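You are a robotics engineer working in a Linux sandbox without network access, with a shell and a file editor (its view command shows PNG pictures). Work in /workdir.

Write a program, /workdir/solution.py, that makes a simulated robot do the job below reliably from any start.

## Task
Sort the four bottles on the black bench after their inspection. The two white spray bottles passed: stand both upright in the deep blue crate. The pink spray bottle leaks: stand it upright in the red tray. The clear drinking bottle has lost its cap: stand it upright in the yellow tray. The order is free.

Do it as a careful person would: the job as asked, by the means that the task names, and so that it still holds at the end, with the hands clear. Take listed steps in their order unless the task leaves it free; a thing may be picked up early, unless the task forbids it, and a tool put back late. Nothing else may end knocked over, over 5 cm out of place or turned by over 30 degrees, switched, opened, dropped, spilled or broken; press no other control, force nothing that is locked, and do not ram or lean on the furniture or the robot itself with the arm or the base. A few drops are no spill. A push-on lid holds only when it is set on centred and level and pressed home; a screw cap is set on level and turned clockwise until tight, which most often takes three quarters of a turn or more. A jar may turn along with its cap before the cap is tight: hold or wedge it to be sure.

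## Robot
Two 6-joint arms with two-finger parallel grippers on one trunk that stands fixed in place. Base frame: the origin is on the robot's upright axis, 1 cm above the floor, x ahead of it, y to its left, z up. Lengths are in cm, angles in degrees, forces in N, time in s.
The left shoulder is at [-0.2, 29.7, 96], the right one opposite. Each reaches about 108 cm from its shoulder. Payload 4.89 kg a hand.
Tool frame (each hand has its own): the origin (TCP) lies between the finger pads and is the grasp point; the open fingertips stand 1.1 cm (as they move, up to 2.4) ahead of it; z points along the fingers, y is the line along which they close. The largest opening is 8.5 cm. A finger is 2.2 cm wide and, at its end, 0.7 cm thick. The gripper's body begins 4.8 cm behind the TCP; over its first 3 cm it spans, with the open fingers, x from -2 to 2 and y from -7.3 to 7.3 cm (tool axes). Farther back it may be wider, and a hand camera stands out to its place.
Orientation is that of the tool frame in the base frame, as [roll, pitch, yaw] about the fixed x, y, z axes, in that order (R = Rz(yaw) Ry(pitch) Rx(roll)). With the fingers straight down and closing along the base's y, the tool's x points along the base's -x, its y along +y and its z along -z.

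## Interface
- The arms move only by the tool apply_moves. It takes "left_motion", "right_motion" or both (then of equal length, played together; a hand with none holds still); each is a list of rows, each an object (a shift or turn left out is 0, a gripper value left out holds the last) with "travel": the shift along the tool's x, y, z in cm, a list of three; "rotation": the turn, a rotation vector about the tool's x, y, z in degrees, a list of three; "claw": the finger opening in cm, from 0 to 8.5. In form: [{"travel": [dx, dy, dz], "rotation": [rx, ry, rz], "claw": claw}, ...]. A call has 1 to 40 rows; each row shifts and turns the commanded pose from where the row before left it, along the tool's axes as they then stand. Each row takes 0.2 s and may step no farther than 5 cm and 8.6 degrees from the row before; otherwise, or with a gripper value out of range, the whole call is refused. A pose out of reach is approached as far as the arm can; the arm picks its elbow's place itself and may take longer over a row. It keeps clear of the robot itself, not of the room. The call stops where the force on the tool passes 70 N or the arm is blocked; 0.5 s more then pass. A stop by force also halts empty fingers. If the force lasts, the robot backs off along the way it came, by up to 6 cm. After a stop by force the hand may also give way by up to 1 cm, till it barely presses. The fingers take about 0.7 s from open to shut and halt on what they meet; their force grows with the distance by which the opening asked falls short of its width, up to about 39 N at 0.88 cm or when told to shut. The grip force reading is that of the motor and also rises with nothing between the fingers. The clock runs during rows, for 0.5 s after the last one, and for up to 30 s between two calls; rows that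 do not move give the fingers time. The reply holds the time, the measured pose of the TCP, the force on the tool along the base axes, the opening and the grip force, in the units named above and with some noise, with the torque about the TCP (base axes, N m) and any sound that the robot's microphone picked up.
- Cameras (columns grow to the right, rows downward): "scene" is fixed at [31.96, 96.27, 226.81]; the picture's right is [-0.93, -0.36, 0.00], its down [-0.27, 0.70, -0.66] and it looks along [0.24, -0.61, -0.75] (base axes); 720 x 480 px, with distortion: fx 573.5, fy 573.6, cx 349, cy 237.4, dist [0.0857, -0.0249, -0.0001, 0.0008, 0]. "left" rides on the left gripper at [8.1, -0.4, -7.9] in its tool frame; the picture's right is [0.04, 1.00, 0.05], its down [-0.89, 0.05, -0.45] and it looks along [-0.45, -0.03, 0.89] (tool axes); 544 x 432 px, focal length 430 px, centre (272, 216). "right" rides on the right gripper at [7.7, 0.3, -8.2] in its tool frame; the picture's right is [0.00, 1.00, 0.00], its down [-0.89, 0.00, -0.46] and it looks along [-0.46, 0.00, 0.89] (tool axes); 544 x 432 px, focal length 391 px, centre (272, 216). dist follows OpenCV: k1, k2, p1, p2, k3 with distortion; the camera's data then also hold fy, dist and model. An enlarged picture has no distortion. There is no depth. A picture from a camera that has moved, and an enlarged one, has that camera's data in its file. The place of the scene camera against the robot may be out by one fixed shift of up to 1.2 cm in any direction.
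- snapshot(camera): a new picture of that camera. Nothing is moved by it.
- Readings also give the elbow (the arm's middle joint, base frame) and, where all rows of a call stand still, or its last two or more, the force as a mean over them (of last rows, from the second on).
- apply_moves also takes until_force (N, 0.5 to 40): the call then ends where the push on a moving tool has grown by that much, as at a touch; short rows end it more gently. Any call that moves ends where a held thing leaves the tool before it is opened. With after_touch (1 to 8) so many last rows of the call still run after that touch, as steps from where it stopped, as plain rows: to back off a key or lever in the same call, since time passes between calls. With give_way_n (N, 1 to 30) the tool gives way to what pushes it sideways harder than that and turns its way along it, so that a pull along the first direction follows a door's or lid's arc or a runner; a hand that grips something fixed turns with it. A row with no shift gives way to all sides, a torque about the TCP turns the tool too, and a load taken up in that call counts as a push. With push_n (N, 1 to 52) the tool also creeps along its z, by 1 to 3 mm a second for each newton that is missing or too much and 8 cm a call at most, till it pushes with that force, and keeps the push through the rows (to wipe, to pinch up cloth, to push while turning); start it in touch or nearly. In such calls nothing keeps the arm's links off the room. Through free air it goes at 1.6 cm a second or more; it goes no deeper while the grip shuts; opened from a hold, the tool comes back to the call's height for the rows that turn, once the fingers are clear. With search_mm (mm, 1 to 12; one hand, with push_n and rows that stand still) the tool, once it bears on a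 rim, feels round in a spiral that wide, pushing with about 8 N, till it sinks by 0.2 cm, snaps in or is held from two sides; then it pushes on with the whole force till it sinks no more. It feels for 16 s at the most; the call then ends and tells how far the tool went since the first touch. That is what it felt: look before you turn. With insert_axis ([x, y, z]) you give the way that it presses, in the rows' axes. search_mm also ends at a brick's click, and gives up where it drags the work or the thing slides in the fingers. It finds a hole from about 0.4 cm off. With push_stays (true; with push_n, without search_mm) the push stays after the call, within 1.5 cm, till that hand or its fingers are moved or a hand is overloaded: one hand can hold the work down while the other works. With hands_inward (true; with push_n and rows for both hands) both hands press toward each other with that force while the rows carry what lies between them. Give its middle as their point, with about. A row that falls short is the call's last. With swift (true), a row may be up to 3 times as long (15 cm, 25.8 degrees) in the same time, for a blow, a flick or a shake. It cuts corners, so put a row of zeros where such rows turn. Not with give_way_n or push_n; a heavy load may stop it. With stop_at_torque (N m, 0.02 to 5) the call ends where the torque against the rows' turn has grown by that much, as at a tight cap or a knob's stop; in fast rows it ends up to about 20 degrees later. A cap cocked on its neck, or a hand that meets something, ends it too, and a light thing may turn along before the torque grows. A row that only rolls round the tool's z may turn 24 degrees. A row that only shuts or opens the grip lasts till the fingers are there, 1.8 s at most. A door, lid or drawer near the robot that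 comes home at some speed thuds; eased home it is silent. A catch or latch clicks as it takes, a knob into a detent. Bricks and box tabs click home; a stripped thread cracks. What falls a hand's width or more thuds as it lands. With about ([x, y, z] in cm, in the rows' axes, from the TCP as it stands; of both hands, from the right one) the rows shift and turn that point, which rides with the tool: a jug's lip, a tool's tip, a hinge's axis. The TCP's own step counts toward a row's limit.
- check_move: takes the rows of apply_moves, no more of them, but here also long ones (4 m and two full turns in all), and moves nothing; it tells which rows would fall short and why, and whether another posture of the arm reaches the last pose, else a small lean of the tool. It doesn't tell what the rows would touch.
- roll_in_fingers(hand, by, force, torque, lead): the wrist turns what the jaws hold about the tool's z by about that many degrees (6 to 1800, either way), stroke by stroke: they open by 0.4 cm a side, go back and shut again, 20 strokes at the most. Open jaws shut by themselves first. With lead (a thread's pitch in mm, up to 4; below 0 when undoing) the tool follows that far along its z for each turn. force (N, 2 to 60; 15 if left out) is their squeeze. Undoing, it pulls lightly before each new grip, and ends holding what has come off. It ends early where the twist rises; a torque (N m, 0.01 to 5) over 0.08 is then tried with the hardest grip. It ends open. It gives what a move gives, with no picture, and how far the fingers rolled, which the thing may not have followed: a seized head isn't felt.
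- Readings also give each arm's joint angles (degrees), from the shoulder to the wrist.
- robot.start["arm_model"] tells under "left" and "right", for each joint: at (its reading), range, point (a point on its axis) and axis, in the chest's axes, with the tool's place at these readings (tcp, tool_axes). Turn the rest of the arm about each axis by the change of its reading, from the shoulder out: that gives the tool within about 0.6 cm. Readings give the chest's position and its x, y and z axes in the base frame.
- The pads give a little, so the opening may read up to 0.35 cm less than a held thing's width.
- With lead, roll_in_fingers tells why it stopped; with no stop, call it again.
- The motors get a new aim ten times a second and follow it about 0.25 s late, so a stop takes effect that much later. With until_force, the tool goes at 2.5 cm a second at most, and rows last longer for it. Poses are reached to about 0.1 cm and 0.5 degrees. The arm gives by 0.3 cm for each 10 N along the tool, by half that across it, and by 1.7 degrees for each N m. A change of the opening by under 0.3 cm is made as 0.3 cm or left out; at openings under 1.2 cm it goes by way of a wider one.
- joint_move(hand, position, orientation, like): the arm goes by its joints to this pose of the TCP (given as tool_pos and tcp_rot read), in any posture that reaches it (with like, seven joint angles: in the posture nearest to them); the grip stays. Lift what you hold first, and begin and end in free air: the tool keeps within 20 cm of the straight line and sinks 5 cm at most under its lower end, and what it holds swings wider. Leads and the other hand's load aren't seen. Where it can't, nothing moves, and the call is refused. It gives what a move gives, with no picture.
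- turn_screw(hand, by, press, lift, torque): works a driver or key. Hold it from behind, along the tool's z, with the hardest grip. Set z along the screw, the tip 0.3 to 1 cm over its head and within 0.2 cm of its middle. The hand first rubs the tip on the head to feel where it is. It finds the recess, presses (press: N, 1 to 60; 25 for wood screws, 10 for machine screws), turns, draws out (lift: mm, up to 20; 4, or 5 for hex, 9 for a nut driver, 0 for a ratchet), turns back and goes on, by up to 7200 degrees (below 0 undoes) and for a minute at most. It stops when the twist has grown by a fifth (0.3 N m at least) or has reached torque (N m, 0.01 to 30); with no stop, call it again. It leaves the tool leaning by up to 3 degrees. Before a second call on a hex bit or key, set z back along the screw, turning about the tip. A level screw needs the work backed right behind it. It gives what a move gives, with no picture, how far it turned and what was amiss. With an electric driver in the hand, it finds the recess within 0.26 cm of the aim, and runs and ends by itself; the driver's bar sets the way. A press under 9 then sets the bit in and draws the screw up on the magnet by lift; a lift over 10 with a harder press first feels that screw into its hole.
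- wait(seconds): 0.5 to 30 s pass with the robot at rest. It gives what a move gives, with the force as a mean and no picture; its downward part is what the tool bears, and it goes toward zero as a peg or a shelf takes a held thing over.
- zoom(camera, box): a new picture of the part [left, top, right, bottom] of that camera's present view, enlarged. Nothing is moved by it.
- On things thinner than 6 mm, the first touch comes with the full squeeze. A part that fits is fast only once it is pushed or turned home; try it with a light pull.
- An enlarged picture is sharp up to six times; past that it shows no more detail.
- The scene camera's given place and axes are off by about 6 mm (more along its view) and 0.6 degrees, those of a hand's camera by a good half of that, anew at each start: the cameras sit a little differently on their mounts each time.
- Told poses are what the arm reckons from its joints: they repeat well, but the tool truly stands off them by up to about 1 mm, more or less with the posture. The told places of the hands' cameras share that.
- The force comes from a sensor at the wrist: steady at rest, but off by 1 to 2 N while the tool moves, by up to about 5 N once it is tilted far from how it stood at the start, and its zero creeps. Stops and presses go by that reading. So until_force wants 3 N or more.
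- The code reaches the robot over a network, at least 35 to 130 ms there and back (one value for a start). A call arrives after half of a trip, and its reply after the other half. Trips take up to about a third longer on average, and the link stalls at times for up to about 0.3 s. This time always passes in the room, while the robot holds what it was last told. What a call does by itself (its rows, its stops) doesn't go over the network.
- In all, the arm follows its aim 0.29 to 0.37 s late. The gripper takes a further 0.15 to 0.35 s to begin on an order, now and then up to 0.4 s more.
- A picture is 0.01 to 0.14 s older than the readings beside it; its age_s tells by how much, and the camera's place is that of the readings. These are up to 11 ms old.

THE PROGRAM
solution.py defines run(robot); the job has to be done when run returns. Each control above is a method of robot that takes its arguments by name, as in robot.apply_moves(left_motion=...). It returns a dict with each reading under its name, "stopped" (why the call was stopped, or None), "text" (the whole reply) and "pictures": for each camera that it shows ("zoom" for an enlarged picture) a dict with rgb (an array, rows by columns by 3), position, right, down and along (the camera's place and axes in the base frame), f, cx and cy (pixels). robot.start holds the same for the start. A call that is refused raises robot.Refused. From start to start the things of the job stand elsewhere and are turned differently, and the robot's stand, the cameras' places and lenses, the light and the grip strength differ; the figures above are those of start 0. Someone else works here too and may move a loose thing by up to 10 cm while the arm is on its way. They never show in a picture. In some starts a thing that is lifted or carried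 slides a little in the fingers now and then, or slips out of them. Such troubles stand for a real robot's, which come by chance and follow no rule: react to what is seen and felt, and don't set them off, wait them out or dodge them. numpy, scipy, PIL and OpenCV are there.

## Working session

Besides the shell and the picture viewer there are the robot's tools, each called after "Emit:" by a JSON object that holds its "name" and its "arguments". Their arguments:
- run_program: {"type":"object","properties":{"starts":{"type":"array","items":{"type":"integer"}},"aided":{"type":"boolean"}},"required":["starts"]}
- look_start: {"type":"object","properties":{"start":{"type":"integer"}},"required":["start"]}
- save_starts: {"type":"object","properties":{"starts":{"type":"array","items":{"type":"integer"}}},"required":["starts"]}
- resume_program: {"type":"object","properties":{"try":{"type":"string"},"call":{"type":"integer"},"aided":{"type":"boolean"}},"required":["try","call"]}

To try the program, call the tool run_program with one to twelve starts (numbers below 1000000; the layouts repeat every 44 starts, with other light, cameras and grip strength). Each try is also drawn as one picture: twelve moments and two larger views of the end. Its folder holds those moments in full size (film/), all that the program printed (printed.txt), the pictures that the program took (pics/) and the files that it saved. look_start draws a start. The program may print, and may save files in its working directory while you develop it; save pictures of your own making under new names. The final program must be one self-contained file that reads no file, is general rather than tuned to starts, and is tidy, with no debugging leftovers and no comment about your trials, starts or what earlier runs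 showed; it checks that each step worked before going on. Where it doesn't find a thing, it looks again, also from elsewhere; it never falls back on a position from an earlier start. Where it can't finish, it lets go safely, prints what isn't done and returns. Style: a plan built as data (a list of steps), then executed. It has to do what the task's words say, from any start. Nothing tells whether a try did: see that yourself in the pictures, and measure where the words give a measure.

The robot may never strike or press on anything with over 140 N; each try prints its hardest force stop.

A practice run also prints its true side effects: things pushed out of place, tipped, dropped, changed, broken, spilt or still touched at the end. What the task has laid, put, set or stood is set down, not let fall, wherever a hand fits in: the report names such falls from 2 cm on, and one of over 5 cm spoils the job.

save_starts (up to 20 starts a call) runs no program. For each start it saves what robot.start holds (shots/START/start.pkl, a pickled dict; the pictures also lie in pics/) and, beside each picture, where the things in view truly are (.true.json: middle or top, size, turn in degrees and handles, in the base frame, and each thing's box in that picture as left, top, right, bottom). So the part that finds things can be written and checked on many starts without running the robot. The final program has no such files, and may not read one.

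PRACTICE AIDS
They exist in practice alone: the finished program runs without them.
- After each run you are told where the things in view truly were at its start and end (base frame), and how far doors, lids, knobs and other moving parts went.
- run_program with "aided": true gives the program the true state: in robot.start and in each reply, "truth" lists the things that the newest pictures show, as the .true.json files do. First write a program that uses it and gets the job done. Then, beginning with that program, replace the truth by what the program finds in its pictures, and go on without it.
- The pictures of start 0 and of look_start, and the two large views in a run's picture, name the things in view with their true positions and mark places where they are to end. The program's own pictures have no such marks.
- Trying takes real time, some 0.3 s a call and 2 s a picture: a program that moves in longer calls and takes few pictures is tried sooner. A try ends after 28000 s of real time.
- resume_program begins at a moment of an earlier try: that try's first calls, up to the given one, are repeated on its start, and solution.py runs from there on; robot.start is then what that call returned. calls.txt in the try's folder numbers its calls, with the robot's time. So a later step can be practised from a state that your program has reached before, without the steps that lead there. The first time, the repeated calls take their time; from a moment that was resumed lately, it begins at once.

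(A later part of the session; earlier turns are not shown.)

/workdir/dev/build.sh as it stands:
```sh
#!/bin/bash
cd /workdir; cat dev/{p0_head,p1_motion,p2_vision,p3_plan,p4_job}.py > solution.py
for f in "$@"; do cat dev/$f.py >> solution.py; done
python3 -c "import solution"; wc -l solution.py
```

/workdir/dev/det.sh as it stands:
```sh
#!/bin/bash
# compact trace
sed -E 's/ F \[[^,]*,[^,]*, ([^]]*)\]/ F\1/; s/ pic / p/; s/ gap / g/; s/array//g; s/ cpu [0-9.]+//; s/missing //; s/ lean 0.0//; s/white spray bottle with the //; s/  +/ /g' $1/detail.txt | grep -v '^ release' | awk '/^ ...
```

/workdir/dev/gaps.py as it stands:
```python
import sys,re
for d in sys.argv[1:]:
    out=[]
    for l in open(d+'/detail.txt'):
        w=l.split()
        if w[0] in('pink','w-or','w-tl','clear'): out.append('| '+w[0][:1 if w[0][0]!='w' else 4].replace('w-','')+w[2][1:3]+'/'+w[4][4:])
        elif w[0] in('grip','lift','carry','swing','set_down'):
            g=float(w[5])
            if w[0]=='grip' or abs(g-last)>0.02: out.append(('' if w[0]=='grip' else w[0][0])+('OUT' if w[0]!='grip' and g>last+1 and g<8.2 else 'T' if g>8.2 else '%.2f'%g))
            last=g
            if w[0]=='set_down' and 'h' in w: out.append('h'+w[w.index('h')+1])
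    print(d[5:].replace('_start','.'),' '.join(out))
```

```bash
cd /workdir; tail -32 runs/018_start3/detail.txt | cut -c1-200; grep -n "" runs/018_start3/calls.txt | sed -n '160,178p' | cut -c1-300
```

```text
   approach 343.0 pic 55 gap 4.66 F [1.3, 0.8, -0.6] h 3.6 
   grip 348.1 pic 55 gap 3.26 F [2.8, -0.2, -1.5] h -0.1 
   lift 351.0 pic 55 gap 3.26 F [1.0, 0.2, -9.1] h 7.5 
   carry 366.6 pic 56 gap 3.26 F [0.1, -1.5, -4.9] h 24.4 
   set_down 377.6 pic 56 gap 3.26 F [0.4, -1.8, -2.7] h 0.2 
   release 381.9 pic 56 gap 4.74 F [0.7, -2.0, 2.3] h 7.5 
   confirm 381.9 pic 58 gap 4.74 F [0.7, -2.0, 2.3] h 7.5 
clear right h19.8 turn0 tilt45 az 30>0 [ 81. -42.  99.] cost 4.7 lean 0.0
   approach 393.9 pic 61 gap 7.03 F [1.0, -1.0, -0.6] h 3.6 
   grip 399.2 pic 61 gap 2.85 F [0.3, -0.8, -0.4] h 0.0 
   lift 401.6 pic 61 gap 2.74 F [0.5, -1.3, -6.5] h 4.5 
TEXT clock: 411.9 left_tool_pos: [34.94, 55.52, 146.09] left_tcp_rot: [180.0, 2.2, -154.9] left_wrist_force: [-0.2, -0.4, -1.3] left_torque: [0.07, -0.04, -0.01] left_finger_gap: 4.74 left_grip_force:
   carry 411.9 pic 61 gap 3.0 F [1.7, 9.9, 31.6] h -1.3 
plan () 411.9 cpu 0.1 missing [] []
TEXT clock: 417.9 left_tool_pos: [35.05, 55.41, 146.09] left_tcp_rot: [180.0, 2.1, -154.9] left_wrist_force: [0.3, -0.4, -0.2] left_torque: [0.08, 0.03, -0.01] left_finger_gap: 4.74 left_grip_force: 0
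   carry 417.9 pic 61 gap 2.63 F [0.8, -0.8, -6.2] h 2.6 
plan () 417.9 cpu 0.1 missing [] []
   carry 420.2 pic 62 gap 2.63 F [1.1, -1.3, -6.5] h 4.5 
   set_down 423.1 pic 62 gap 2.63 F [1.4, -1.3, -4.4] h 0.4 
   release 427.8 pic 62 gap 7.03 F [0.9, -1.2, -1.4] h 7.1 
   confirm 427.8 pic 64 gap 7.03 F [0.9, -1.2, -1.4] h 7.1 
plan () 427.8 cpu 0.3 missing [] []
clear right h19.8 turn0 tilt55 az 15>0 [ 81. -42.  99.] cost 4.7 lean 0.0
   approach 432.3 pic 67 gap 7.03 F [0.6, -0.9, -0.8] h 4.0 
   grip 437.8 pic 67 gap 2.81 F [0.5, -1.3, -0.2] h -0.0 
   lift 440.1 pic 67 gap 2.66 F [0.7, -0.6, -6.3] h 4.5 
   carry 444.6 pic 68 gap 2.66 F [0.5, -1.0, -6.3] h 10.1 
   set_down 449.7 pic 68 gap 2.66 F [0.8, -1.4, -3.3] h 0.6 
   release 454.6 pic 68 gap 7.03 F [1.1, -1.1, -1.1] h 8.6 
   confirm 454.6 pic 70 gap 7.03 F [1.1, -1.1, -1.1] h 8.6 
plan () 454.6 cpu 0.0 missing [] []
plan () 481.6 cpu 0.0 missing [] []
160:160 397.4 s apply_moves
161:161 399.2 s apply_moves
162:162 401.6 s apply_moves
163:163 407.0 s apply_moves
164:164 411.9 s apply_moves
165:165 417.9 s apply_moves
166:166 420.2 s apply_moves
167:167 420.3 s snapshot
168:168 423.1 s apply_moves
169:169 424.8 s apply_moves
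170:170 427.8 s apply_moves
171:171 427.9 s snapshot
172:172 428.1 s snapshot
173:173 430.1 s apply_moves
174:174 430.2 s snapshot
175:175 430.4 s snapshot
176:176 432.3 s apply_moves
177:177 432.4 s snapshot
178:178 435.9 s apply_moves
```

```bash
cd /workdir; for s in 4 6; do echo == $s; dev/det.sh runs/018_start$s | cut -c1-230; done; dev/build.sh hook
```

```text
== 4

plan () 0.0 ['pink', 'w-or', 'w-tl', 'clear', 'crate', 'red', 'yel'] []
survey () 70.0 [] []
plan () 70.0 [] []
w-or left h19.5 turn90 tilt38 az -75>-15 [86. 37. 98.] cost 2.9|approach 99 p25|grip g3.24 F6.3 h 0.0 |lift g3.24 F-4.8 h 7.4 |carry g8.5 F-0.3 h 8.8 
plan () 128.7 ['w-or'] []
search ('orange collar',) 144.1 [] [('w-or', ([ 69.7, 34.9, 100.8]), 91, 4)]
plan () 144.1 [] [('w-or', ([ 69.7, 34.9, 100.8]), 91, 4)]
clear left h19.8 turn0 tilt45 az -30>-30 [66. 10. 98.] cost 4.8|approach 164 p32|grip g2.77 F3.7 h 0.2 |lift g2.74 F-3.3 h 4.5 |carry g8.53 F0.2 h 8.5 
plan () 197.8 ['clear'] [('w-or', ([ 69.7, 34.9, 100.8]), 91, 4)]
search ('clear drinking bottle',) 218.4 [] [('w-or', ([ 69.7, 34.9, 100.8]), 91, 4), ('clear', ([ 44. , 30.8, 100.7]), 90, 91)]
plan () 218.4 [] [('w-or', ([ 69.7, 34.9, 100.8]), 91, 4), ('clear', ([ 44. , 30.8, 100.7]), 90, 91)]
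clear left h19.8 turn0 tilt50 az 90>90 [44. 31. 97.] cost 3.7|approach 233 p39|grip g2.88 F3.2 h -16.5 |swing g2.66 F-5.5 h 0.8 |set_down g2.66 F-3.5 h 0.7 |confirm 262 p41
plan () 262.1 [] [('w-or', ([ 69.7, 34.9, 100.8]), 91, 4)]
w-tl left h25.0 turn0 tilt42 az -72>15 [69. 44. 98.] cost 8.7|approach 276 p44|grip g2.41 F3.7 h -0.0 |lift g2.41 F-5.7 h 7.4 |carry g2.41 F-7.0 h 24.5 |set_down g2.41 F-5.1 h 0.4 |confirm 313 p47
pink right h19.5 turn90 tilt38 az -41>-30 [ 92. -20. 98.] cost 3.4|approach 324 p50|grip g3.24 F1.2 h -0.1 |lift g3.24 F-7.5 h 7.4 |carry g3.24 F-6.9 h 12.9 |set_down g3.2 F-4.4 h 0.4 |confirm 349 p53
clear right h19.8 turn0 tilt45 az 60>45 [66. 10. 98.] cost 4.9|approach 358 p56|grip g2.99 F-0.3 h 0.0 |lift g2.66 F-6.6 h 4.5 |carry g2.66 F-6.1 h 10.0 |set_down g2.66 F-3.2 h 1.0 |confirm 382 p59
plan () 382.8 [] [('w-or', ([ 69.7, 34.9, 100.8]), 91, 4)]
plan () 405.0 [] [('w-or', ([ 69.6, 34.9, 101. ]), 91, 4)]
== 6

plan () 0.0 ['pink', 'w-or', 'w-tl', 'clear', 'crate', 'red', 'yel'] []
survey () 70.5 [] []
plan () 70.5 [] []
w-tl left h19.5 turn90 tilt38 az -37>-30 [82. 37. 98.] cost 2.4|approach 98 p25|grip g3.24 F-0.8 h 0.0 |lift g3.24 F-9.2 h 7.4 |carry g8.48 F-0.8 h 8.9 
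plan () 127.7 ['w-tl'] []
search ('teal collar',) 138.9 [] [('w-tl', ([ 67.9, 45.6, 100.6]), 91, -32)]
plan () 138.9 [] [('w-tl', ([ 67.9, 45.6, 100.6]), 91, -32)]
pink left h19.1 turn90 tilt22 az -60>-15 [ 90. -12. 98.] cost 2.7|approach 160 p32|grip g3.08 F-0.7 h -0.2 |lift g3.08 F-9.4 h 7.3 |carry g3.08 F-8.6 h 12.9 |set_down g3.08 F-4.2 h 0.2 |confirm 188 p35
clear left h19.8 turn0 tilt45 az -15>-30 [55. 15. 98.] cost 4.8|approach 195 p38|grip g2.92 F0.7 h 0.1 |lift g2.67 F-6.0 h 4.6 |carry g8.53 F-1.1 h -0.0 
plan () 222.2 ['clear'] [('w-tl', ([ 67.9, 45.6, 100.6]), 91, -32)]
search ('clear drinking bottle',) 239.0 [] [('w-tl', ([ 67.9, 45.6, 100.6]), 91, -32), ('clear', ([ 66.7, -18.8, 100.6]), 90, 165)]
plan () 239.0 [] [('w-tl', ([ 67.9, 45.6, 100.6]), 91, -32), ('clear', ([ 66.7, -18.8, 100.6]), 90, 165)]
clear right h9.0 turn0 tilt165 az -15>284 [ 74. -19. 97.] cost 4.6|approach 248 p45|grip g5.97 F0.2 h -5.6 |swing g5.97 F-4.0 h 0.7 |set_down g5.97 F-2.6 h 0.1 |confirm 275 p47
plan () 275.1 [] [('w-tl', ([ 67.9, 45.6, 100.6]), 91, -32)]
clear left h19.8 turn0 tilt55 az -45>-30 [55. 15. 98.] cost 4.8|approach 294 p50|grip g2.97 F0.3 h 0.1 |lift g2.67 F-6.1 h 4.5 |carry g2.67 F-5.9 h 10.0 |set_down g2.67 F-3.4 h 0.9 |confirm 319 p53
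w-or right h25.0 turn0 tilt78 az 83>45 [ 50. -10. 97.] cost 3.5|approach 332 p56|grip g2.4 F1.2 h 0.2 |lift g2.4 F-8.5 h 7.7 |carry g2.4 F-7.3 h 7.5 |set_down g2.4 F-4.7 h 0.2 |confirm 355 p59
w-or left h19.5 turn90 tilt38 az -45>30 [87. 43. 98.] cost 5.1|approach 367 p62|grip g3.24 F-0.5 h -0.1 |lift g3.24 F-8.8 h 7.5 |carry g3.24 F-8.1 h 26.6 |set_down g3.24 F-5.6 h 0.4 |confirm 407 p65
plan () 407.4 [] [('w-tl', ([ 67.9, 45.6, 100.6]), 91, -32)]
plan () 430.1 [] [('w-tl', ([ 67.9, 45.6, 100.7]), 91, -32)]
1731 solution.py
```

View /workdir/runs/018_start4/film.png

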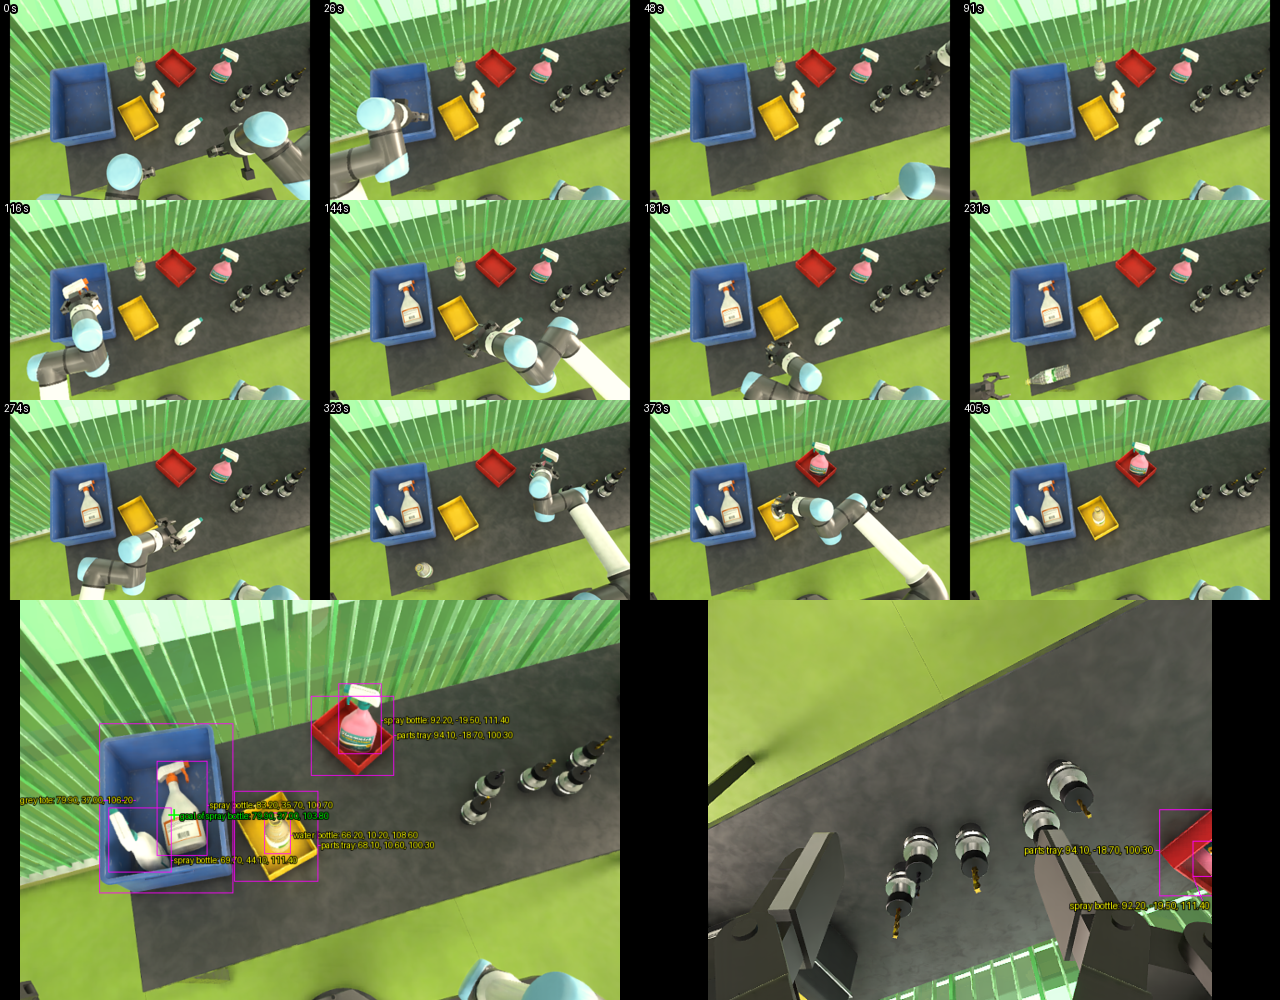

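Emit:
{"name": "run_program", "arguments": {"starts": [44,51,53,57,69,55,56,58,59,60,62,63]}}

```text
start 44: the program ran to its end; ended at 302 s after 138 calls; force stops 0; side effects: none; picture: runs/019_start44/film.png
truly, at the start (base frame, cm): spray bottle middle [77.3, -6.4, 110.5], turned -26.0 degrees; parts tray middle [95.3, -33.6, 99.8], turned 173.0 degrees; spray bottle middle [53.9, -0.6, 110.5], turned -136.0 degrees; grey tote middle [81.3, 38.1, 105.5], turned -11.0 degrees; spray bottle middle [76.2, -47.8, 110.5], turned -17.0 degrees; water bottle middle [90.8, -7.5, 107.7], turned 56.0 degrees; parts tray middle [50.9, 31.6, 99.8], turned 90.0 degrees; second spray bottle trigger middle [56.5, 2.0, 119.5], turned to -0.0 degrees (shut 0.0, open 20.0)
truly, at the end (base frame, cm): spray bottle middle [94.4, -32.1, 110.9], turned -135.0 degrees; parts tray middle [95.3, -33.6, 99.8], turned 173.0 degrees; spray bottle middle [87.6, 37.2, 110.9], turned -122.0 degrees; grey tote middle [81.3, 38.1, 105.5], turned -11.0 degrees; spray bottle middle [74.3, 33.9, 110.9], turned -163.0 degrees; water bottle middle [50.9, 31.6, 108.1], turned 105.0 degrees; parts tray middle [50.9, 31.6, 99.8], turned 90.0 degrees
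truly, parts that move: second spray bottle trigger turns from 0 (shut) to 20 (open) degrees: -0 at the start, -0 to -0 on the way, -0 at the end; spray bottle trigger turns from 0 (shut) to 20 (open) degrees: -0 at the start, -0 to -0 on the way, -0 at the end; third spray bottle trigger turns from 0 (shut) to 20 (open) degrees: -0 at the start, -0 to -0 on the way, -0 at the end
All four bottles stand where they belong.

start 51: the program ran to its end; ended at 267 s after 120 calls; force stops 0; side effects: none; picture: runs/019_start51/film.png
truly, at the start (base frame, cm): spray bottle middle [79.2, 44.4, 111.9], turned 140.0 degrees; parts tray middle [105.0, 51.8, 101.2], turned -151.0 degrees; spray bottle middle [83.4, 9.4, 111.9], turned -93.0 degrees; grey tote middle [47.6, 68.1, 107.3], turned 56.0 degrees; spray bottle middle [67.6, 25.2, 111.9], turned 20.0 degrees; water bottle middle [86.6, 70.2, 109.1], turned -101.0 degrees; parts tray middle [61.1, 40.3, 101.2], turned -142.0 degrees; third spray bottle trigger middle [64.2, 24.0, 120.9], turned to -0.0 degrees (shut 0.0, open 20.0)
truly, at the end (base frame, cm): spray bottle middle [103.2, 50.5, 112.3], turned 90.0 degrees; parts tray middle [105.0, 51.8, 101.2], turned -151.0 degrees; spray bottle middle [49.3, 59.4, 112.3], turned -124.0 degrees; grey tote middle [47.6, 68.1, 107.3], turned 56.0 degrees; spray bottle middle [51.0, 73.2, 112.3], turned 124.0 degrees; water bottle middle [62.7, 41.0, 109.5], turned -80.0 degrees; parts tray middle [61.1, 40.3, 101.2], turned -142.0 degrees; second spray bottle trigger middle [51.3, 62.4, 121.3], turned to -0.0 degrees (shut 0.0, open 20.0); third spray bottle trigger middle [53.1, 70.2, 121.3], turned to -0.0 degrees (shut 0.0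, open 20.0)
truly, parts that move: third spray bottle trigger turns from 0 (shut) to 20 (open) degrees: -0 at the start, -0 to -0 on the way, -0 at the end; spray bottle trigger turns from 0 (shut) to 20 (open) degrees: -0 at the start, -0 to -0 on the way, -0 at the end; second spray bottle trigger turns from 0 (shut) to 20 (open) degrees: -0 at the start, -0 to -0 on the way, -0 at the end
All four bottles stand where they belong.

start 53: the program ran to its end; ended at 265 s after 123 calls; force stops 0; side effects: none; picture: runs/019_start53/film.png
truly, at the start (base frame, cm): spray bottle middle [47.0, -26.7, 111.7], turned 137.0 degrees; parts tray middle [64.5, 5.6, 101.0], turned 104.0 degrees; spray bottle middle [80.3, 8.3, 111.7], turned 125.0 degrees; grey tote middle [76.9, 35.7, 107.4], turned -4.0 degrees; spray bottle middle [53.3, -19.3, 111.7], turned -161.0 degrees; water bottle middle [97.1, -2.3, 108.9], turned -113.0 degrees; parts tray middle [72.3, -40.2, 101.0], turned 90.0 degrees; spray bottle trigger middle [49.7, -29.2, 120.7], turned to -0.0 degrees (shut 0.0, open 20.0); third spray bottle trigger middle [56.8, -18.2, 120.7], turned to -0.0 degrees (shut 0.0, open 20.0)
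truly, at the end (base frame, cm): spray bottle middle [64.1, 6.1, 112.1], turned -90.0 degrees; parts tray middle [64.5, 5.6, 101.0], turned 104.0 degrees; spray bottle middle [89.0, 34.7, 112.1], turned 92.0 degrees; grey tote middle [76.9, 35.7, 107.4], turned -4.0 degrees; spray bottle middle [76.6, 35.7, 112.1], turned -126.0 degrees; water bottle middle [72.1, -40.1, 109.3], turned -98.0 degrees; parts tray middle [72.3, -40.2, 101.0], turned 90.0 degrees
truly, parts that move: spray bottle trigger turns from 0 (shut) to 20 (open) degrees: -0 at the start, -0 to -0 on the way, -0 at the end; third spray bottle trigger turns from 0 (shut) to 20 (open) degrees: -0 at the start, -0 to -0 on the way, -0 at the end; second spray bottle trigger turns from 0 (shut) to 20 (open) degrees: -0 at the start, -0 to -0 on the way, -0 at the end
All four bottles stand where they belong.

start 57: the program ran to its end; ended at 266 s after 120 calls; force stops 0; side effects: none; picture: runs/019_start57/film.png
truly, at the start (base frame, cm): spray bottle middle [45.9, 36.0, 110.6], turned -67.0 degrees; parts tray middle [39.8, 54.3, 99.9], turned 58.0 degrees; spray bottle middle [81.4, 38.1, 110.6], turned 27.0 degrees; grey tote middle [43.4, 95.9, 105.9], turned 123.0 degrees; spray bottle middle [63.2, 39.0, 110.6], turned -109.0 degrees; water bottle middle [75.8, 82.0, 107.8], turned 72.0 degrees; parts tray middle [97.7, 29.8, 99.9], turned 25.0 degrees; spray bottle trigger middle [44.4, 39.3, 119.6], turned to -0.0 degrees (shut 0.0, open 20.0)
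truly, at the end (base frame, cm): spray bottle middle [39.2, 55.5, 111.0], turned -149.0 degrees; parts tray middle [39.8, 54.3, 99.9], turned 58.0 degrees; spray bottle middle [38.4, 99.7, 111.0], turned 165.0 degrees; grey tote middle [43.4, 95.9, 105.9], turned 123.0 degrees; spray bottle middle [48.1, 89.8, 111.0], turned -135.0 degrees; water bottle middle [95.8, 29.2, 108.2], turned 27.0 degrees; parts tray middle [97.7, 29.8, 99.9], turned 25.0 degrees; spray bottle trigger middle [42.3, 57.4, 120.0], turned to -0.0 degrees (shut 0.0, open 20.0)
truly, parts that move: spray bottle trigger turns from 0 (shut) to 20 (open) degrees: -0 at the start, -0 to -0 on the way, -0 at the end; third spray bottle trigger turns from 0 (shut) to 20 (open) degrees: -0 at the start, -0 to -0 on the way, -0 at the end; second spray bottle trigger turns from 0 (shut) to 20 (open) degrees: -0 at the start, -0 to -0 on the way, -0 at the end
All four bottles stand where they belong.

start 69: the program ran to its end; ended at 319 s after 139 calls; force stops 0; side effects: none; picture: runs/019_start69/film.png
truly, at the start (base frame, cm): spray bottle middle [62.6, -13.8, 110.8], turned -174.0 degrees; parts tray middle [78.6, -52.2, 100.0], turned -9.0 degrees; spray bottle middle [63.5, -2.0, 110.8], turned 18.0 degrees; grey tote middle [88.2, 28.4, 106.5], turned -3.0 degrees; spray bottle middle [55.0, -38.9, 110.8], turned -110.0 degrees; water bottle middle [92.5, -1.6, 107.9], turned -11.0 degrees; parts tray middle [54.4, 15.1, 100.0], turned -2.0 degrees; second spray bottle trigger middle [60.0, -3.1, 119.8], turned to -0.0 degrees (shut 0.0, open 20.0); third spray bottle trigger middle [56.2, -35.4, 119.8], turned to -0.0 degrees (shut 0.0, open 20.0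); spray bottle trigger middle [66.2, -13.4, 119.8], turned to -0.0 degrees (shut 0.0, open 20.0); tool holder middle [40.4, -37.6, 104.9], turned -48.0 degrees
truly, at the end (base frame, cm): spray bottle middle [78.9, -52.3, 111.2], turned 150.0 degrees; parts tray middle [78.6, -52.2, 100.0], turned -9.0 degrees; spray bottle middle [81.7, 23.0, 111.2], turned 31.0 degrees; grey tote middle [88.2, 28.4, 106.5], turned -3.0 degrees; spray bottle middle [82.4, 34.4, 111.2], turned 0.0 degrees; water bottle middle [56.5, 14.8, 108.3], turned 19.0 degrees; parts tray middle [54.4, 15.1, 100.0], turned -2.0 degrees; tool holder middle [38.9, -64.6, 105.5], turned -109.0 degrees
truly, parts that move: second spray bottle trigger turns from 0 (shut) to 20 (open) degrees: -0 at the start, -0 to -0 on the way, -0 at the end; third spray bottle trigger turns from 0 (shut) to 20 (open) degrees: -0 at the start, -0 to -0 on the way, -0 at the end; spray bottle trigger turns from 0 (shut) to 20 (open) degrees: -0 at the start, -0 to -0 on the way, -0 at the end
All four bottles stand where they belong.

start 55: the program ran to its end; ended at 402 s after 179 calls; force stops 0; side effects: none; picture: runs/019_start55/film.png
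truly, at the start (base frame, cm): spray bottle middle [46.3, -19.5, 111.2], turned 168.0 degrees; parts tray middle [52.5, -1.7, 100.5], turned -81.0 degrees; spray bottle middle [78.3, -20.0, 111.2], turned 100.0 degrees; grey tote middle [85.4, 37.5, 106.1], turned -8.0 degrees; spray bottle middle [51.6, -38.7, 111.2], turned -64.0 degrees; water bottle middle [89.0, 5.8, 108.4], turned 80.0 degrees; parts tray middle [80.4, -40.5, 100.5], turned 145.0 degrees; spray bottle trigger middle [49.9, -20.2, 120.2], turned to -0.0 degrees (shut 0.0, open 20.0); third spray bottle trigger middle [50.0, -35.4, 120.2], turned to -0.0 degrees (shut 0.0, open 20.0)
truly, at the end (base frame, cm): spray bottle middle [51.4, -1.4, 111.6], turned -95.0 degrees; parts tray middle [52.5, -1.7, 100.5], turned -81.0 degrees; spray bottle middle [74.8, 38.9, 111.6], turned 71.0 degrees; grey tote middle [85.4, 37.5, 106.1], turned -8.0 degrees; spray bottle middle [91.4, 36.4, 111.6], turned 72.0 degrees; water bottle middle [81.9, -41.1, 108.8], turned 53.0 degrees; parts tray middle [80.4, -40.5, 100.5], turned 145.0 degrees
truly, parts that move: spray bottle trigger turns from 0 (shut) to 20 (open) degrees: -0 at the start, -0 to -0 on the way, -0 at the end; third spray bottle trigger turns from 0 (shut) to 20 (open) degrees: -0 at the start, -0 to -0 on the way, -0 at the end; second spray bottle trigger turns from 0 (shut) to 20 (open) degrees: -0 at the start, -0 to -0 on the way, -0 at the end
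Setback in step 'lift': the white spray bottle with the teal collar slipped out of the fingers
All four bottles stand where they belong.

start 56: the program ran to its end; ended at 342 s after 156 calls; force stops 0; side effects: none; picture: runs/019_start56/film.png
truly, at the start (base frame, cm): spray bottle middle [71.4, -14.6, 111.5], turned -164.0 degrees; parts tray middle [95.5, -53.6, 100.8], turned -99.0 degrees; spray bottle middle [59.1, -40.8, 111.5], turned -89.0 degrees; grey tote middle [85.7, 34.5, 106.9], turned -88.0 degrees; spray bottle middle [50.0, -49.5, 111.5], turned 7.0 degrees; water bottle middle [83.3, -3.8, 108.7], turned -86.0 degrees; parts tray middle [54.4, -16.5, 100.8], turned -91.0 degrees; third spray bottle trigger middle [46.4, -50.0, 120.6], turned to -0.0 degrees (shut 0.0, open 20.0); second spray bottle trigger middle [59.1, -37.2, 120.6], turned to -0.0 degrees (shut 0.0, open 20.0)
truly, at the end (base frame, cm): spray bottle middle [94.0, -54.4, 111.9], turned 107.0 degrees; parts tray middle [95.5, -53.6, 100.8], turned -99.0 degrees; spray bottle middle [89.7, 41.1, 111.9], turned -85.0 degrees; grey tote middle [85.7, 34.5, 106.9], turned -88.0 degrees; spray bottle middle [84.3, 28.8, 111.9], turned 31.0 degrees; water bottle middle [54.6, -14.8, 109.1], turned -85.0 degrees; parts tray middle [54.4, -16.5, 100.8], turned -91.0 degrees
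truly, parts that move: third spray bottle trigger turns from 0 (shut) to 20 (open) degrees: -0 at the start, -0 to -0 on the way, -0 at the end; second spray bottle trigger turns from 0 (shut) to 20 (open) degrees: -0 at the start, -0 to -0 on the way, -0 at the end; spray bottle trigger turns from 0 (shut) to 20 (open) degrees: -0 at the start, -0 to -0 on the way, -0 at the end
All four bottles stand where they belong.

start 58: the program ran to its end; ended at 342 s after 156 calls; force stops 0; side effects: none; picture: runs/019_start58/film.png
truly, at the start (base frame, cm): spray bottle middle [65.5, 4.1, 111.3], turned -139.0 degrees; parts tray middle [99.2, -38.2, 100.5], turned -34.0 degrees; spray bottle middle [50.4, -5.6, 111.3], turned 51.0 degrees; grey tote middle [61.9, 55.2, 107.1], turned 64.0 degrees; spray bottle middle [75.4, -20.3, 111.3], turned -21.0 degrees; water bottle middle [96.5, -4.3, 108.4], turned -131.0 degrees; parts tray middle [54.5, 20.5, 100.5], turned 19.0 degrees; second spray bottle trigger middle [48.1, -8.4, 120.3], turned to -0.0 degrees (shut 0.0, open 20.0); spray bottle trigger middle [68.3, 6.5, 120.3], turned to -0.0 degrees (shut 0.0, open 20.0); third spray bottle trigger middle [72.0, -18.9, 120.3], turned to -0.0 degrees (shut 0.0, open 20.0)
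truly, at the end (base frame, cm): spray bottle middle [99.0, -38.1, 111.7], turned -41.0 degrees; parts tray middle [99.2, -38.2, 100.5], turned -34.0 degrees; spray bottle middle [66.8, 64.9, 111.7], turned 150.0 degrees; grey tote middle [61.9, 55.2, 107.1], turned 64.0 degrees; spray bottle middle [61.6, 55.4, 111.7], turned -60.0 degrees; water bottle middle [56.3, 20.8, 108.8], turned -101.0 degrees; parts tray middle [54.5, 20.5, 100.5], turned 19.0 degrees; third spray bottle trigger middle [59.7, 58.6, 120.7], turned to -0.0 degrees (shut 0.0, open 20.0); second spray bottle trigger middle [69.9, 63.1, 120.7], turned to -0.0 degrees (shut 0.0, open 20.0)
truly, parts that move: second spray bottle trigger turns from 0 (shut) to 20 (open) degrees: -0 at the start, -0 to -0 on the way, -0 at the end; spray bottle trigger turns from 0 (shut) to 20 (open) degrees: -0 at the start, -0 to -0 on the way, -0 at the end; third spray bottle trigger turns from 0 (shut) to 20 (open) degrees: -0 at the start, -0 to -0 on the way, -0 at the end
All four bottles stand where they belong.

start 59: the program ran to its end; ended at 340 s after 158 calls; force stops 0; side effects: none; picture: runs/019_start59/film.png
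truly, at the start (base frame, cm): spray bottle middle [48.3, -29.0, 111.2], turned -174.0 degrees; parts tray middle [78.6, -64.1, 100.5], turned -113.0 degrees; spray bottle middle [70.4, -27.5, 111.2], turned 159.0 degrees; grey tote middle [80.9, 35.4, 107.2], turned 30.0 degrees; spray bottle middle [63.0, -44.8, 111.2], turned -13.0 degrees; water bottle middle [94.6, 7.9, 108.4], turned -17.0 degrees; parts tray middle [56.6, -0.5, 100.5], turned -14.0 degrees; spray bottle trigger middle [51.9, -28.7, 120.2], turned to -0.0 degrees (shut 0.0, open 20.0); third spray bottle trigger middle [59.5, -44.0, 120.2], turned to -0.0 degrees (shut 0.0, open 20.0); second spray bottle trigger middle [73.8, -28.8, 120.2], turned to -0.0 degrees (shut 0.0, open 20.0)
truly, at the end (base frame, cm): spray bottle middle [78.5, -64.5, 111.6], turned 77.0 degrees; parts tray middle [78.6, -64.1, 100.5], turned -113.0 degrees; spray bottle middle [85.5, 38.5, 111.6], turned -62.0 degrees; grey tote middle [80.9, 35.4, 107.2], turned 30.0 degrees; spray bottle middle [78.2, 27.7, 111.6], turned 43.0 degrees; water bottle middle [54.0, 0.0, 108.8], turned -67.0 degrees; parts tray middle [56.6, -0.5, 100.5], turned -14.0 degrees
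truly, parts that move: spray bottle trigger turns from 0 (shut) to 20 (open) degrees: -0 at the start, -0 to -0 on the way, -0 at the end; third spray bottle trigger turns from 0 (shut) to 20 (open) degrees: -0 at the start, -0 to -0 on the way, -0 at the end; second spray bottle trigger turns from 0 (shut) to 20 (open) degrees: -0 at the start, -0 to -0 on the way, -0 at the end
All four bottles stand where they belong.

start 60: the program ran to its end; ended at 275 s after 123 calls; force stops 0; side effects: none; picture: runs/019_start60/film.png
truly, at the start (base frame, cm): spray bottle middle [64.9, -46.0, 111.3], turned -140.0 degrees; parts tray middle [92.4, -38.9, 100.5], turned 51.0 degrees; spray bottle middle [45.7, -20.4, 111.3], turned -111.0 degrees; grey tote middle [83.2, 52.1, 107.4], turned 117.0 degrees; spray bottle middle [62.6, -13.4, 111.3], turned -64.0 degrees; water bottle middle [90.4, 5.9, 108.4], turned 28.0 degrees; parts tray middle [67.3, 8.7, 100.5], turned -121.0 degrees; second spray bottle trigger middle [47.0, -16.9, 120.3], turned to -0.0 degrees (shut 0.0, open 20.0); third spray bottle trigger middle [61.0, -10.1, 120.3], turned to -0.0 degrees (shut 0.0, open 20.0)
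truly, at the end (base frame, cm): spray bottle middle [92.2, -38.8, 111.7], turned -118.0 degrees; parts tray middle [92.4, -38.9, 100.5], turned 51.0 degrees; spray bottle middle [88.0, 43.2, 111.7], turned -141.0 degrees; grey tote middle [83.2, 52.1, 107.4], turned 117.0 degrees; spray bottle middle [85.8, 60.7, 111.7], turned -74.0 degrees; water bottle middle [66.2, 7.0, 108.8], turned 12.0 degrees; parts tray middle [67.3, 8.7, 100.5], turned -121.0 degrees
truly, parts that move: second spray bottle trigger turns from 0 (shut) to 20 (open) degrees: -0 at the start, -0 to -0 on the way, -0 at the end; third spray bottle trigger turns from 0 (shut) to 20 (open) degrees: -0 at the start, -0 to -0 on the way, -0 at the end; spray bottle trigger turns from 0 (shut) to 20 (open) degrees: -0 at the start, -0 to -0 on the way, -0 at the end
All four bottles stand where they belong.

start 62: the program ran to its end; ended at 308 s after 142 calls; force stops 0; side effects: none; picture: runs/019_start62/film.png
truly, at the start (base frame, cm): spray bottle middle [62.4, -22.0, 110.6], turned 54.0 degrees; parts tray middle [83.5, -34.5, 99.9], turned 96.0 degrees; spray bottle middle [77.1, -6.1, 110.6], turned -30.0 degrees; grey tote middle [64.0, 41.0, 106.4], turned -159.0 degrees; spray bottle middle [42.8, -18.4, 110.6], turned 14.0 degrees; water bottle middle [97.6, 10.0, 107.8], turned 17.0 degrees; parts tray middle [51.0, 1.5, 99.9], turned 107.0 degrees; third spray bottle trigger middle [39.3, -19.3, 119.6], turned to -0.0 degrees (shut 0.0, open 20.0); spray bottle trigger middle [60.2, -25.0, 119.6], turned to -0.0 degrees (shut 0.0, open 20.0); second spray bottle trigger middle [73.9, -4.2, 119.6], turned to -0.0 degrees (shut 0.0, open 20.0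)
truly, at the end (base frame, cm): spray bottle middle [83.6, -34.6, 111.0], turned 93.0 degrees; parts tray middle [83.5, -34.5, 99.9], turned 96.0 degrees; spray bottle middle [60.3, 33.3, 111.0], turned -150.0 degrees; grey tote middle [64.0, 41.0, 106.4], turned -159.0 degrees; spray bottle middle [70.2, 42.9, 111.0], turned 134.0 degrees; water bottle middle [51.6, -0.3, 108.2], turned -28.0 degrees; parts tray middle [51.0, 1.5, 99.9], turned 107.0 degrees; second spray bottle trigger middle [63.4, 35.1, 120.1], turned to -0.0 degrees (shut 0.0, open 20.0); tool holder middle [40.6, -57.5, 105.0], turned -45.0 degrees
truly, parts that move: third spray bottle trigger turns from 0 (shut) to 20 (open) degrees: -0 at the start, -0 to -0 on the way, -0 at the end; spray bottle trigger turns from 0 (shut) to 20 (open) degrees: -0 at the start, -0 to -0 on the way, -0 at the end; second spray bottle trigger turns from 0 (shut) to 20 (open) degrees: -0 at the start, -0 to -0 on the way, -0 at the end
All four bottles stand where they belong.

start 63: the program ran to its end; ended at 265 s after 123 calls; force stops 0; side effects: none; picture: runs/019_start63/film.png
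truly, at the start (base frame, cm): spray bottle middle [44.7, -29.0, 110.6], turned -72.0 degrees; parts tray middle [77.7, -41.5, 99.9], turned -25.0 degrees; spray bottle middle [77.5, -5.2, 110.6], turned 33.0 degrees; grey tote middle [68.1, 39.7, 106.0], turned -10.0 degrees; spray bottle middle [73.2, 13.9, 110.6], turned -13.0 degrees; water bottle middle [88.0, 12.9, 107.8], turned 137.0 degrees; parts tray middle [53.1, 14.0, 99.9], turned 8.0 degrees; spray bottle trigger middle [43.6, -25.5, 119.7], turned to -0.0 degrees (shut 0.0, open 20.0); third spray bottle trigger middle [69.6, 14.7, 119.7], turned to -0.0 degrees (shut 0.0, open 20.0)
truly, at the end (base frame, cm): spray bottle middle [78.2, -41.7, 111.0], turned 165.0 degrees; parts tray middle [77.7, -41.5, 99.9], turned -25.0 degrees; spray bottle middle [80.3, 37.1, 111.0], turned 41.0 degrees; grey tote middle [68.1, 39.7, 106.0], turned -10.0 degrees; spray bottle middle [60.5, 40.8, 111.0], turned 0.0 degrees; water bottle middle [55.1, 13.8, 108.2], turned 122.0 degrees; parts tray middle [53.1, 14.0, 99.9], turned 8.0 degrees; third spray bottle trigger middle [56.8, 40.9, 120.1], turned to -0.0 degrees (shut 0.0, open 20.0)
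truly, parts that move: spray bottle trigger turns from 0 (shut) to 20 (open) degrees: -0 at the start, -0 to -0 on the way, -0 at the end; third spray bottle trigger turns from 0 (shut) to 20 (open) degrees: -0 at the start, -0 to -0 on the way, -0 at the end; second spray bottle trigger turns from 0 (shut) to 20 (open) degrees: -0 at the start, -0 to -0 on the way, -0 at the end
All four bottles stand where they belong.
```

```bash
cd /workdir; dev/det.sh runs/019_start55 | grep -v '^plan' | cut -c1-230; python3 dev/gaps.py runs/019_start* | cut -c1-220
```

```text
survey () 70.4 [] []
pink left h19.1 turn90 tilt30 az -102>0 [53. -2. 98.] cost 2.1|approach 101 p25|grip g3.08 F1.2 h -0.1 |lift g3.08 F-8.3 h 7.4 |carry g3.04 F-6.1 h 13.0 |set_down g3.04 F-4.5 h 0.7 |confirm 132 p28
w-tl left h25.0 turn0 tilt42 az -63>0 [79. 38. 98.] cost 5.0|approach 140 p31|grip g2.4 F1.6 h 0.0 |lift g7.04 F0.6 h 6.7 
search ('teal collar',) 169.3 [] [('w-tl', ([ 51.5, -37.6, 97.6]), 0, -144)]
w-tl right h25.0 turn0 tilt58 az -66>60 [70. 10. 98.] cost 3.6|approach 183 p38|grip g2.4 F0.3 h 0.1 |lift g2.4 F-8.1 h 7.7 |carry g2.4 F-7.3 h 7.3 |set_down g2.4 F-5.4 h 0.5 |confirm 212 p41
w-tl left h19.5 turn90 tilt38 az -30>-15 [92. 37. 98.] cost 2.2|approach 226 p44|grip g3.23 F1.9 h 0.1 |lift g3.23 F-6.9 h 7.5 |carry g3.23 F-6.1 h 24.0 |set_down g3.23 F-3.7 h 1.1 |confirm 256 p47
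w-or right h19.1 turn90 tilt30 az 9>30 [50. 25. 98.] cost 1.5|approach 269 p50|grip g3.08 F0.1 h 0.1 |lift g3.08 F-8.3 h 7.6 |carry g3.04 F-7.9 h 7.5 |set_down g3.04 F-6.6 h 0.2 |confirm 294 p53
w-or left h19.5 turn90 tilt46 az 30>-15 [75. 39. 98.] cost 3.2|approach 307 p56|grip g3.23 F1.9 h 0.0 |lift g3.23 F-6.8 h 7.5 |carry g3.23 F-5.8 h 24.1 |set_down g3.23 F-3.3 h 0.7 |confirm 338 p59
clear right h19.8 turn0 tilt45 az 30>0 [ 82. -42. 98.] cost 4.8|approach 351 p62|grip g2.84 F1.3 h 0.1 |lift g2.73 F-5.9 h 4.5 |carry g2.73 F-4.8 h 10.1 |set_down g2.73 F-2.0 h 0.7 |confirm 376 p65
019.44 | or19/38 3.25 h0.5 | p19/30 3.08 l3.05 h0.9 | c19/45 2.80 l2.67 c2.60 h1.4 | tl19/46 3.25 l3.33 h2.6 | tl19/30 3.08 c3.05 h0.6
019.51 | tl19/38 3.20 h0.4 | p19/30 3.15 l3.08 h0.5 | or19/38 3.25 h0.3 | c19/55 3.05 l2.67 h1.0
019.53 | or19/38 3.24 h0.4 | tl19/38 3.24 h0.5 | p19/30 3.08 h0.3 | c19/36 2.68 h0.7
019.55 | p19/30 3.08 c3.04 h0.7 | tl25/42 2.40 lOUT | tl25/58 2.40 h0.5 | tl19/38 3.23 h1.1 | or19/30 3.08 c3.04 h0.2 | or19/46 3.23 h0.7 | c19/45 2.84 l2.73 h0.7
019.56 | p19/30 3.07 c3.04 h0.7 | tl19/22 3.12 c3.01 h0.8 | tl19/30 3.04 h0.7 | or19/30 3.07 h-0.0 | or19/38 3.17 c2.91 h1.1 | c19/55 2.91 l2.72 h1.0
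019.57 | or19/38 3.23 l3.40 h3.3 | p19/38 3.19 c3.13 h0.7 | tl25/58 2.39 h2.0 | c19/45 2.83 l2.73 h0.9
019.58 | or19/38 3.24 h0.5 | p19/38 3.24 h0.0 | p19/30 3.08 h0.5 | tl19/30 3.08 h0.1 | tl19/38 3.24 h0.4 | c19/36 2.72 h0.6
019.59 | p19/38 3.19 l3.15 h0.6 | c19/45 2.74 s2.70 h1.0 | or25/78 2.39 h0.1 | or19/38 3.23 h0.6 | tl19/38 3.19 h0.2 | tl19/46 3.23 h0.5
019.60 | or19/30 3.10 h0.5 | tl19/46 3.24 s3.20 h0.5 | p19/46 3.24 h0.6 | c19/45 2.99 h0.6
019.62 | tl19/38 3.23 h0.3 | p19/38 3.23 h0.5 | c19/36 2.64 h0.5 | or19/30 3.07 h0.1 | or19/38 3.23 h0.5
019.63 | tl25/58 2.40 h0.4 | or19/46 3.24 h0.4 | c19/55 2.93 l2.76 h0.7 | p25/58 2.40 h0.4
019.69 | or19/38 3.25 h0.5 | tl25/78 2.41 h0.0 | tl25/42 2.41 h0.5 | p19/30 3.07 h0.4 | c19/45 2.75 s2.73 h0.6
```

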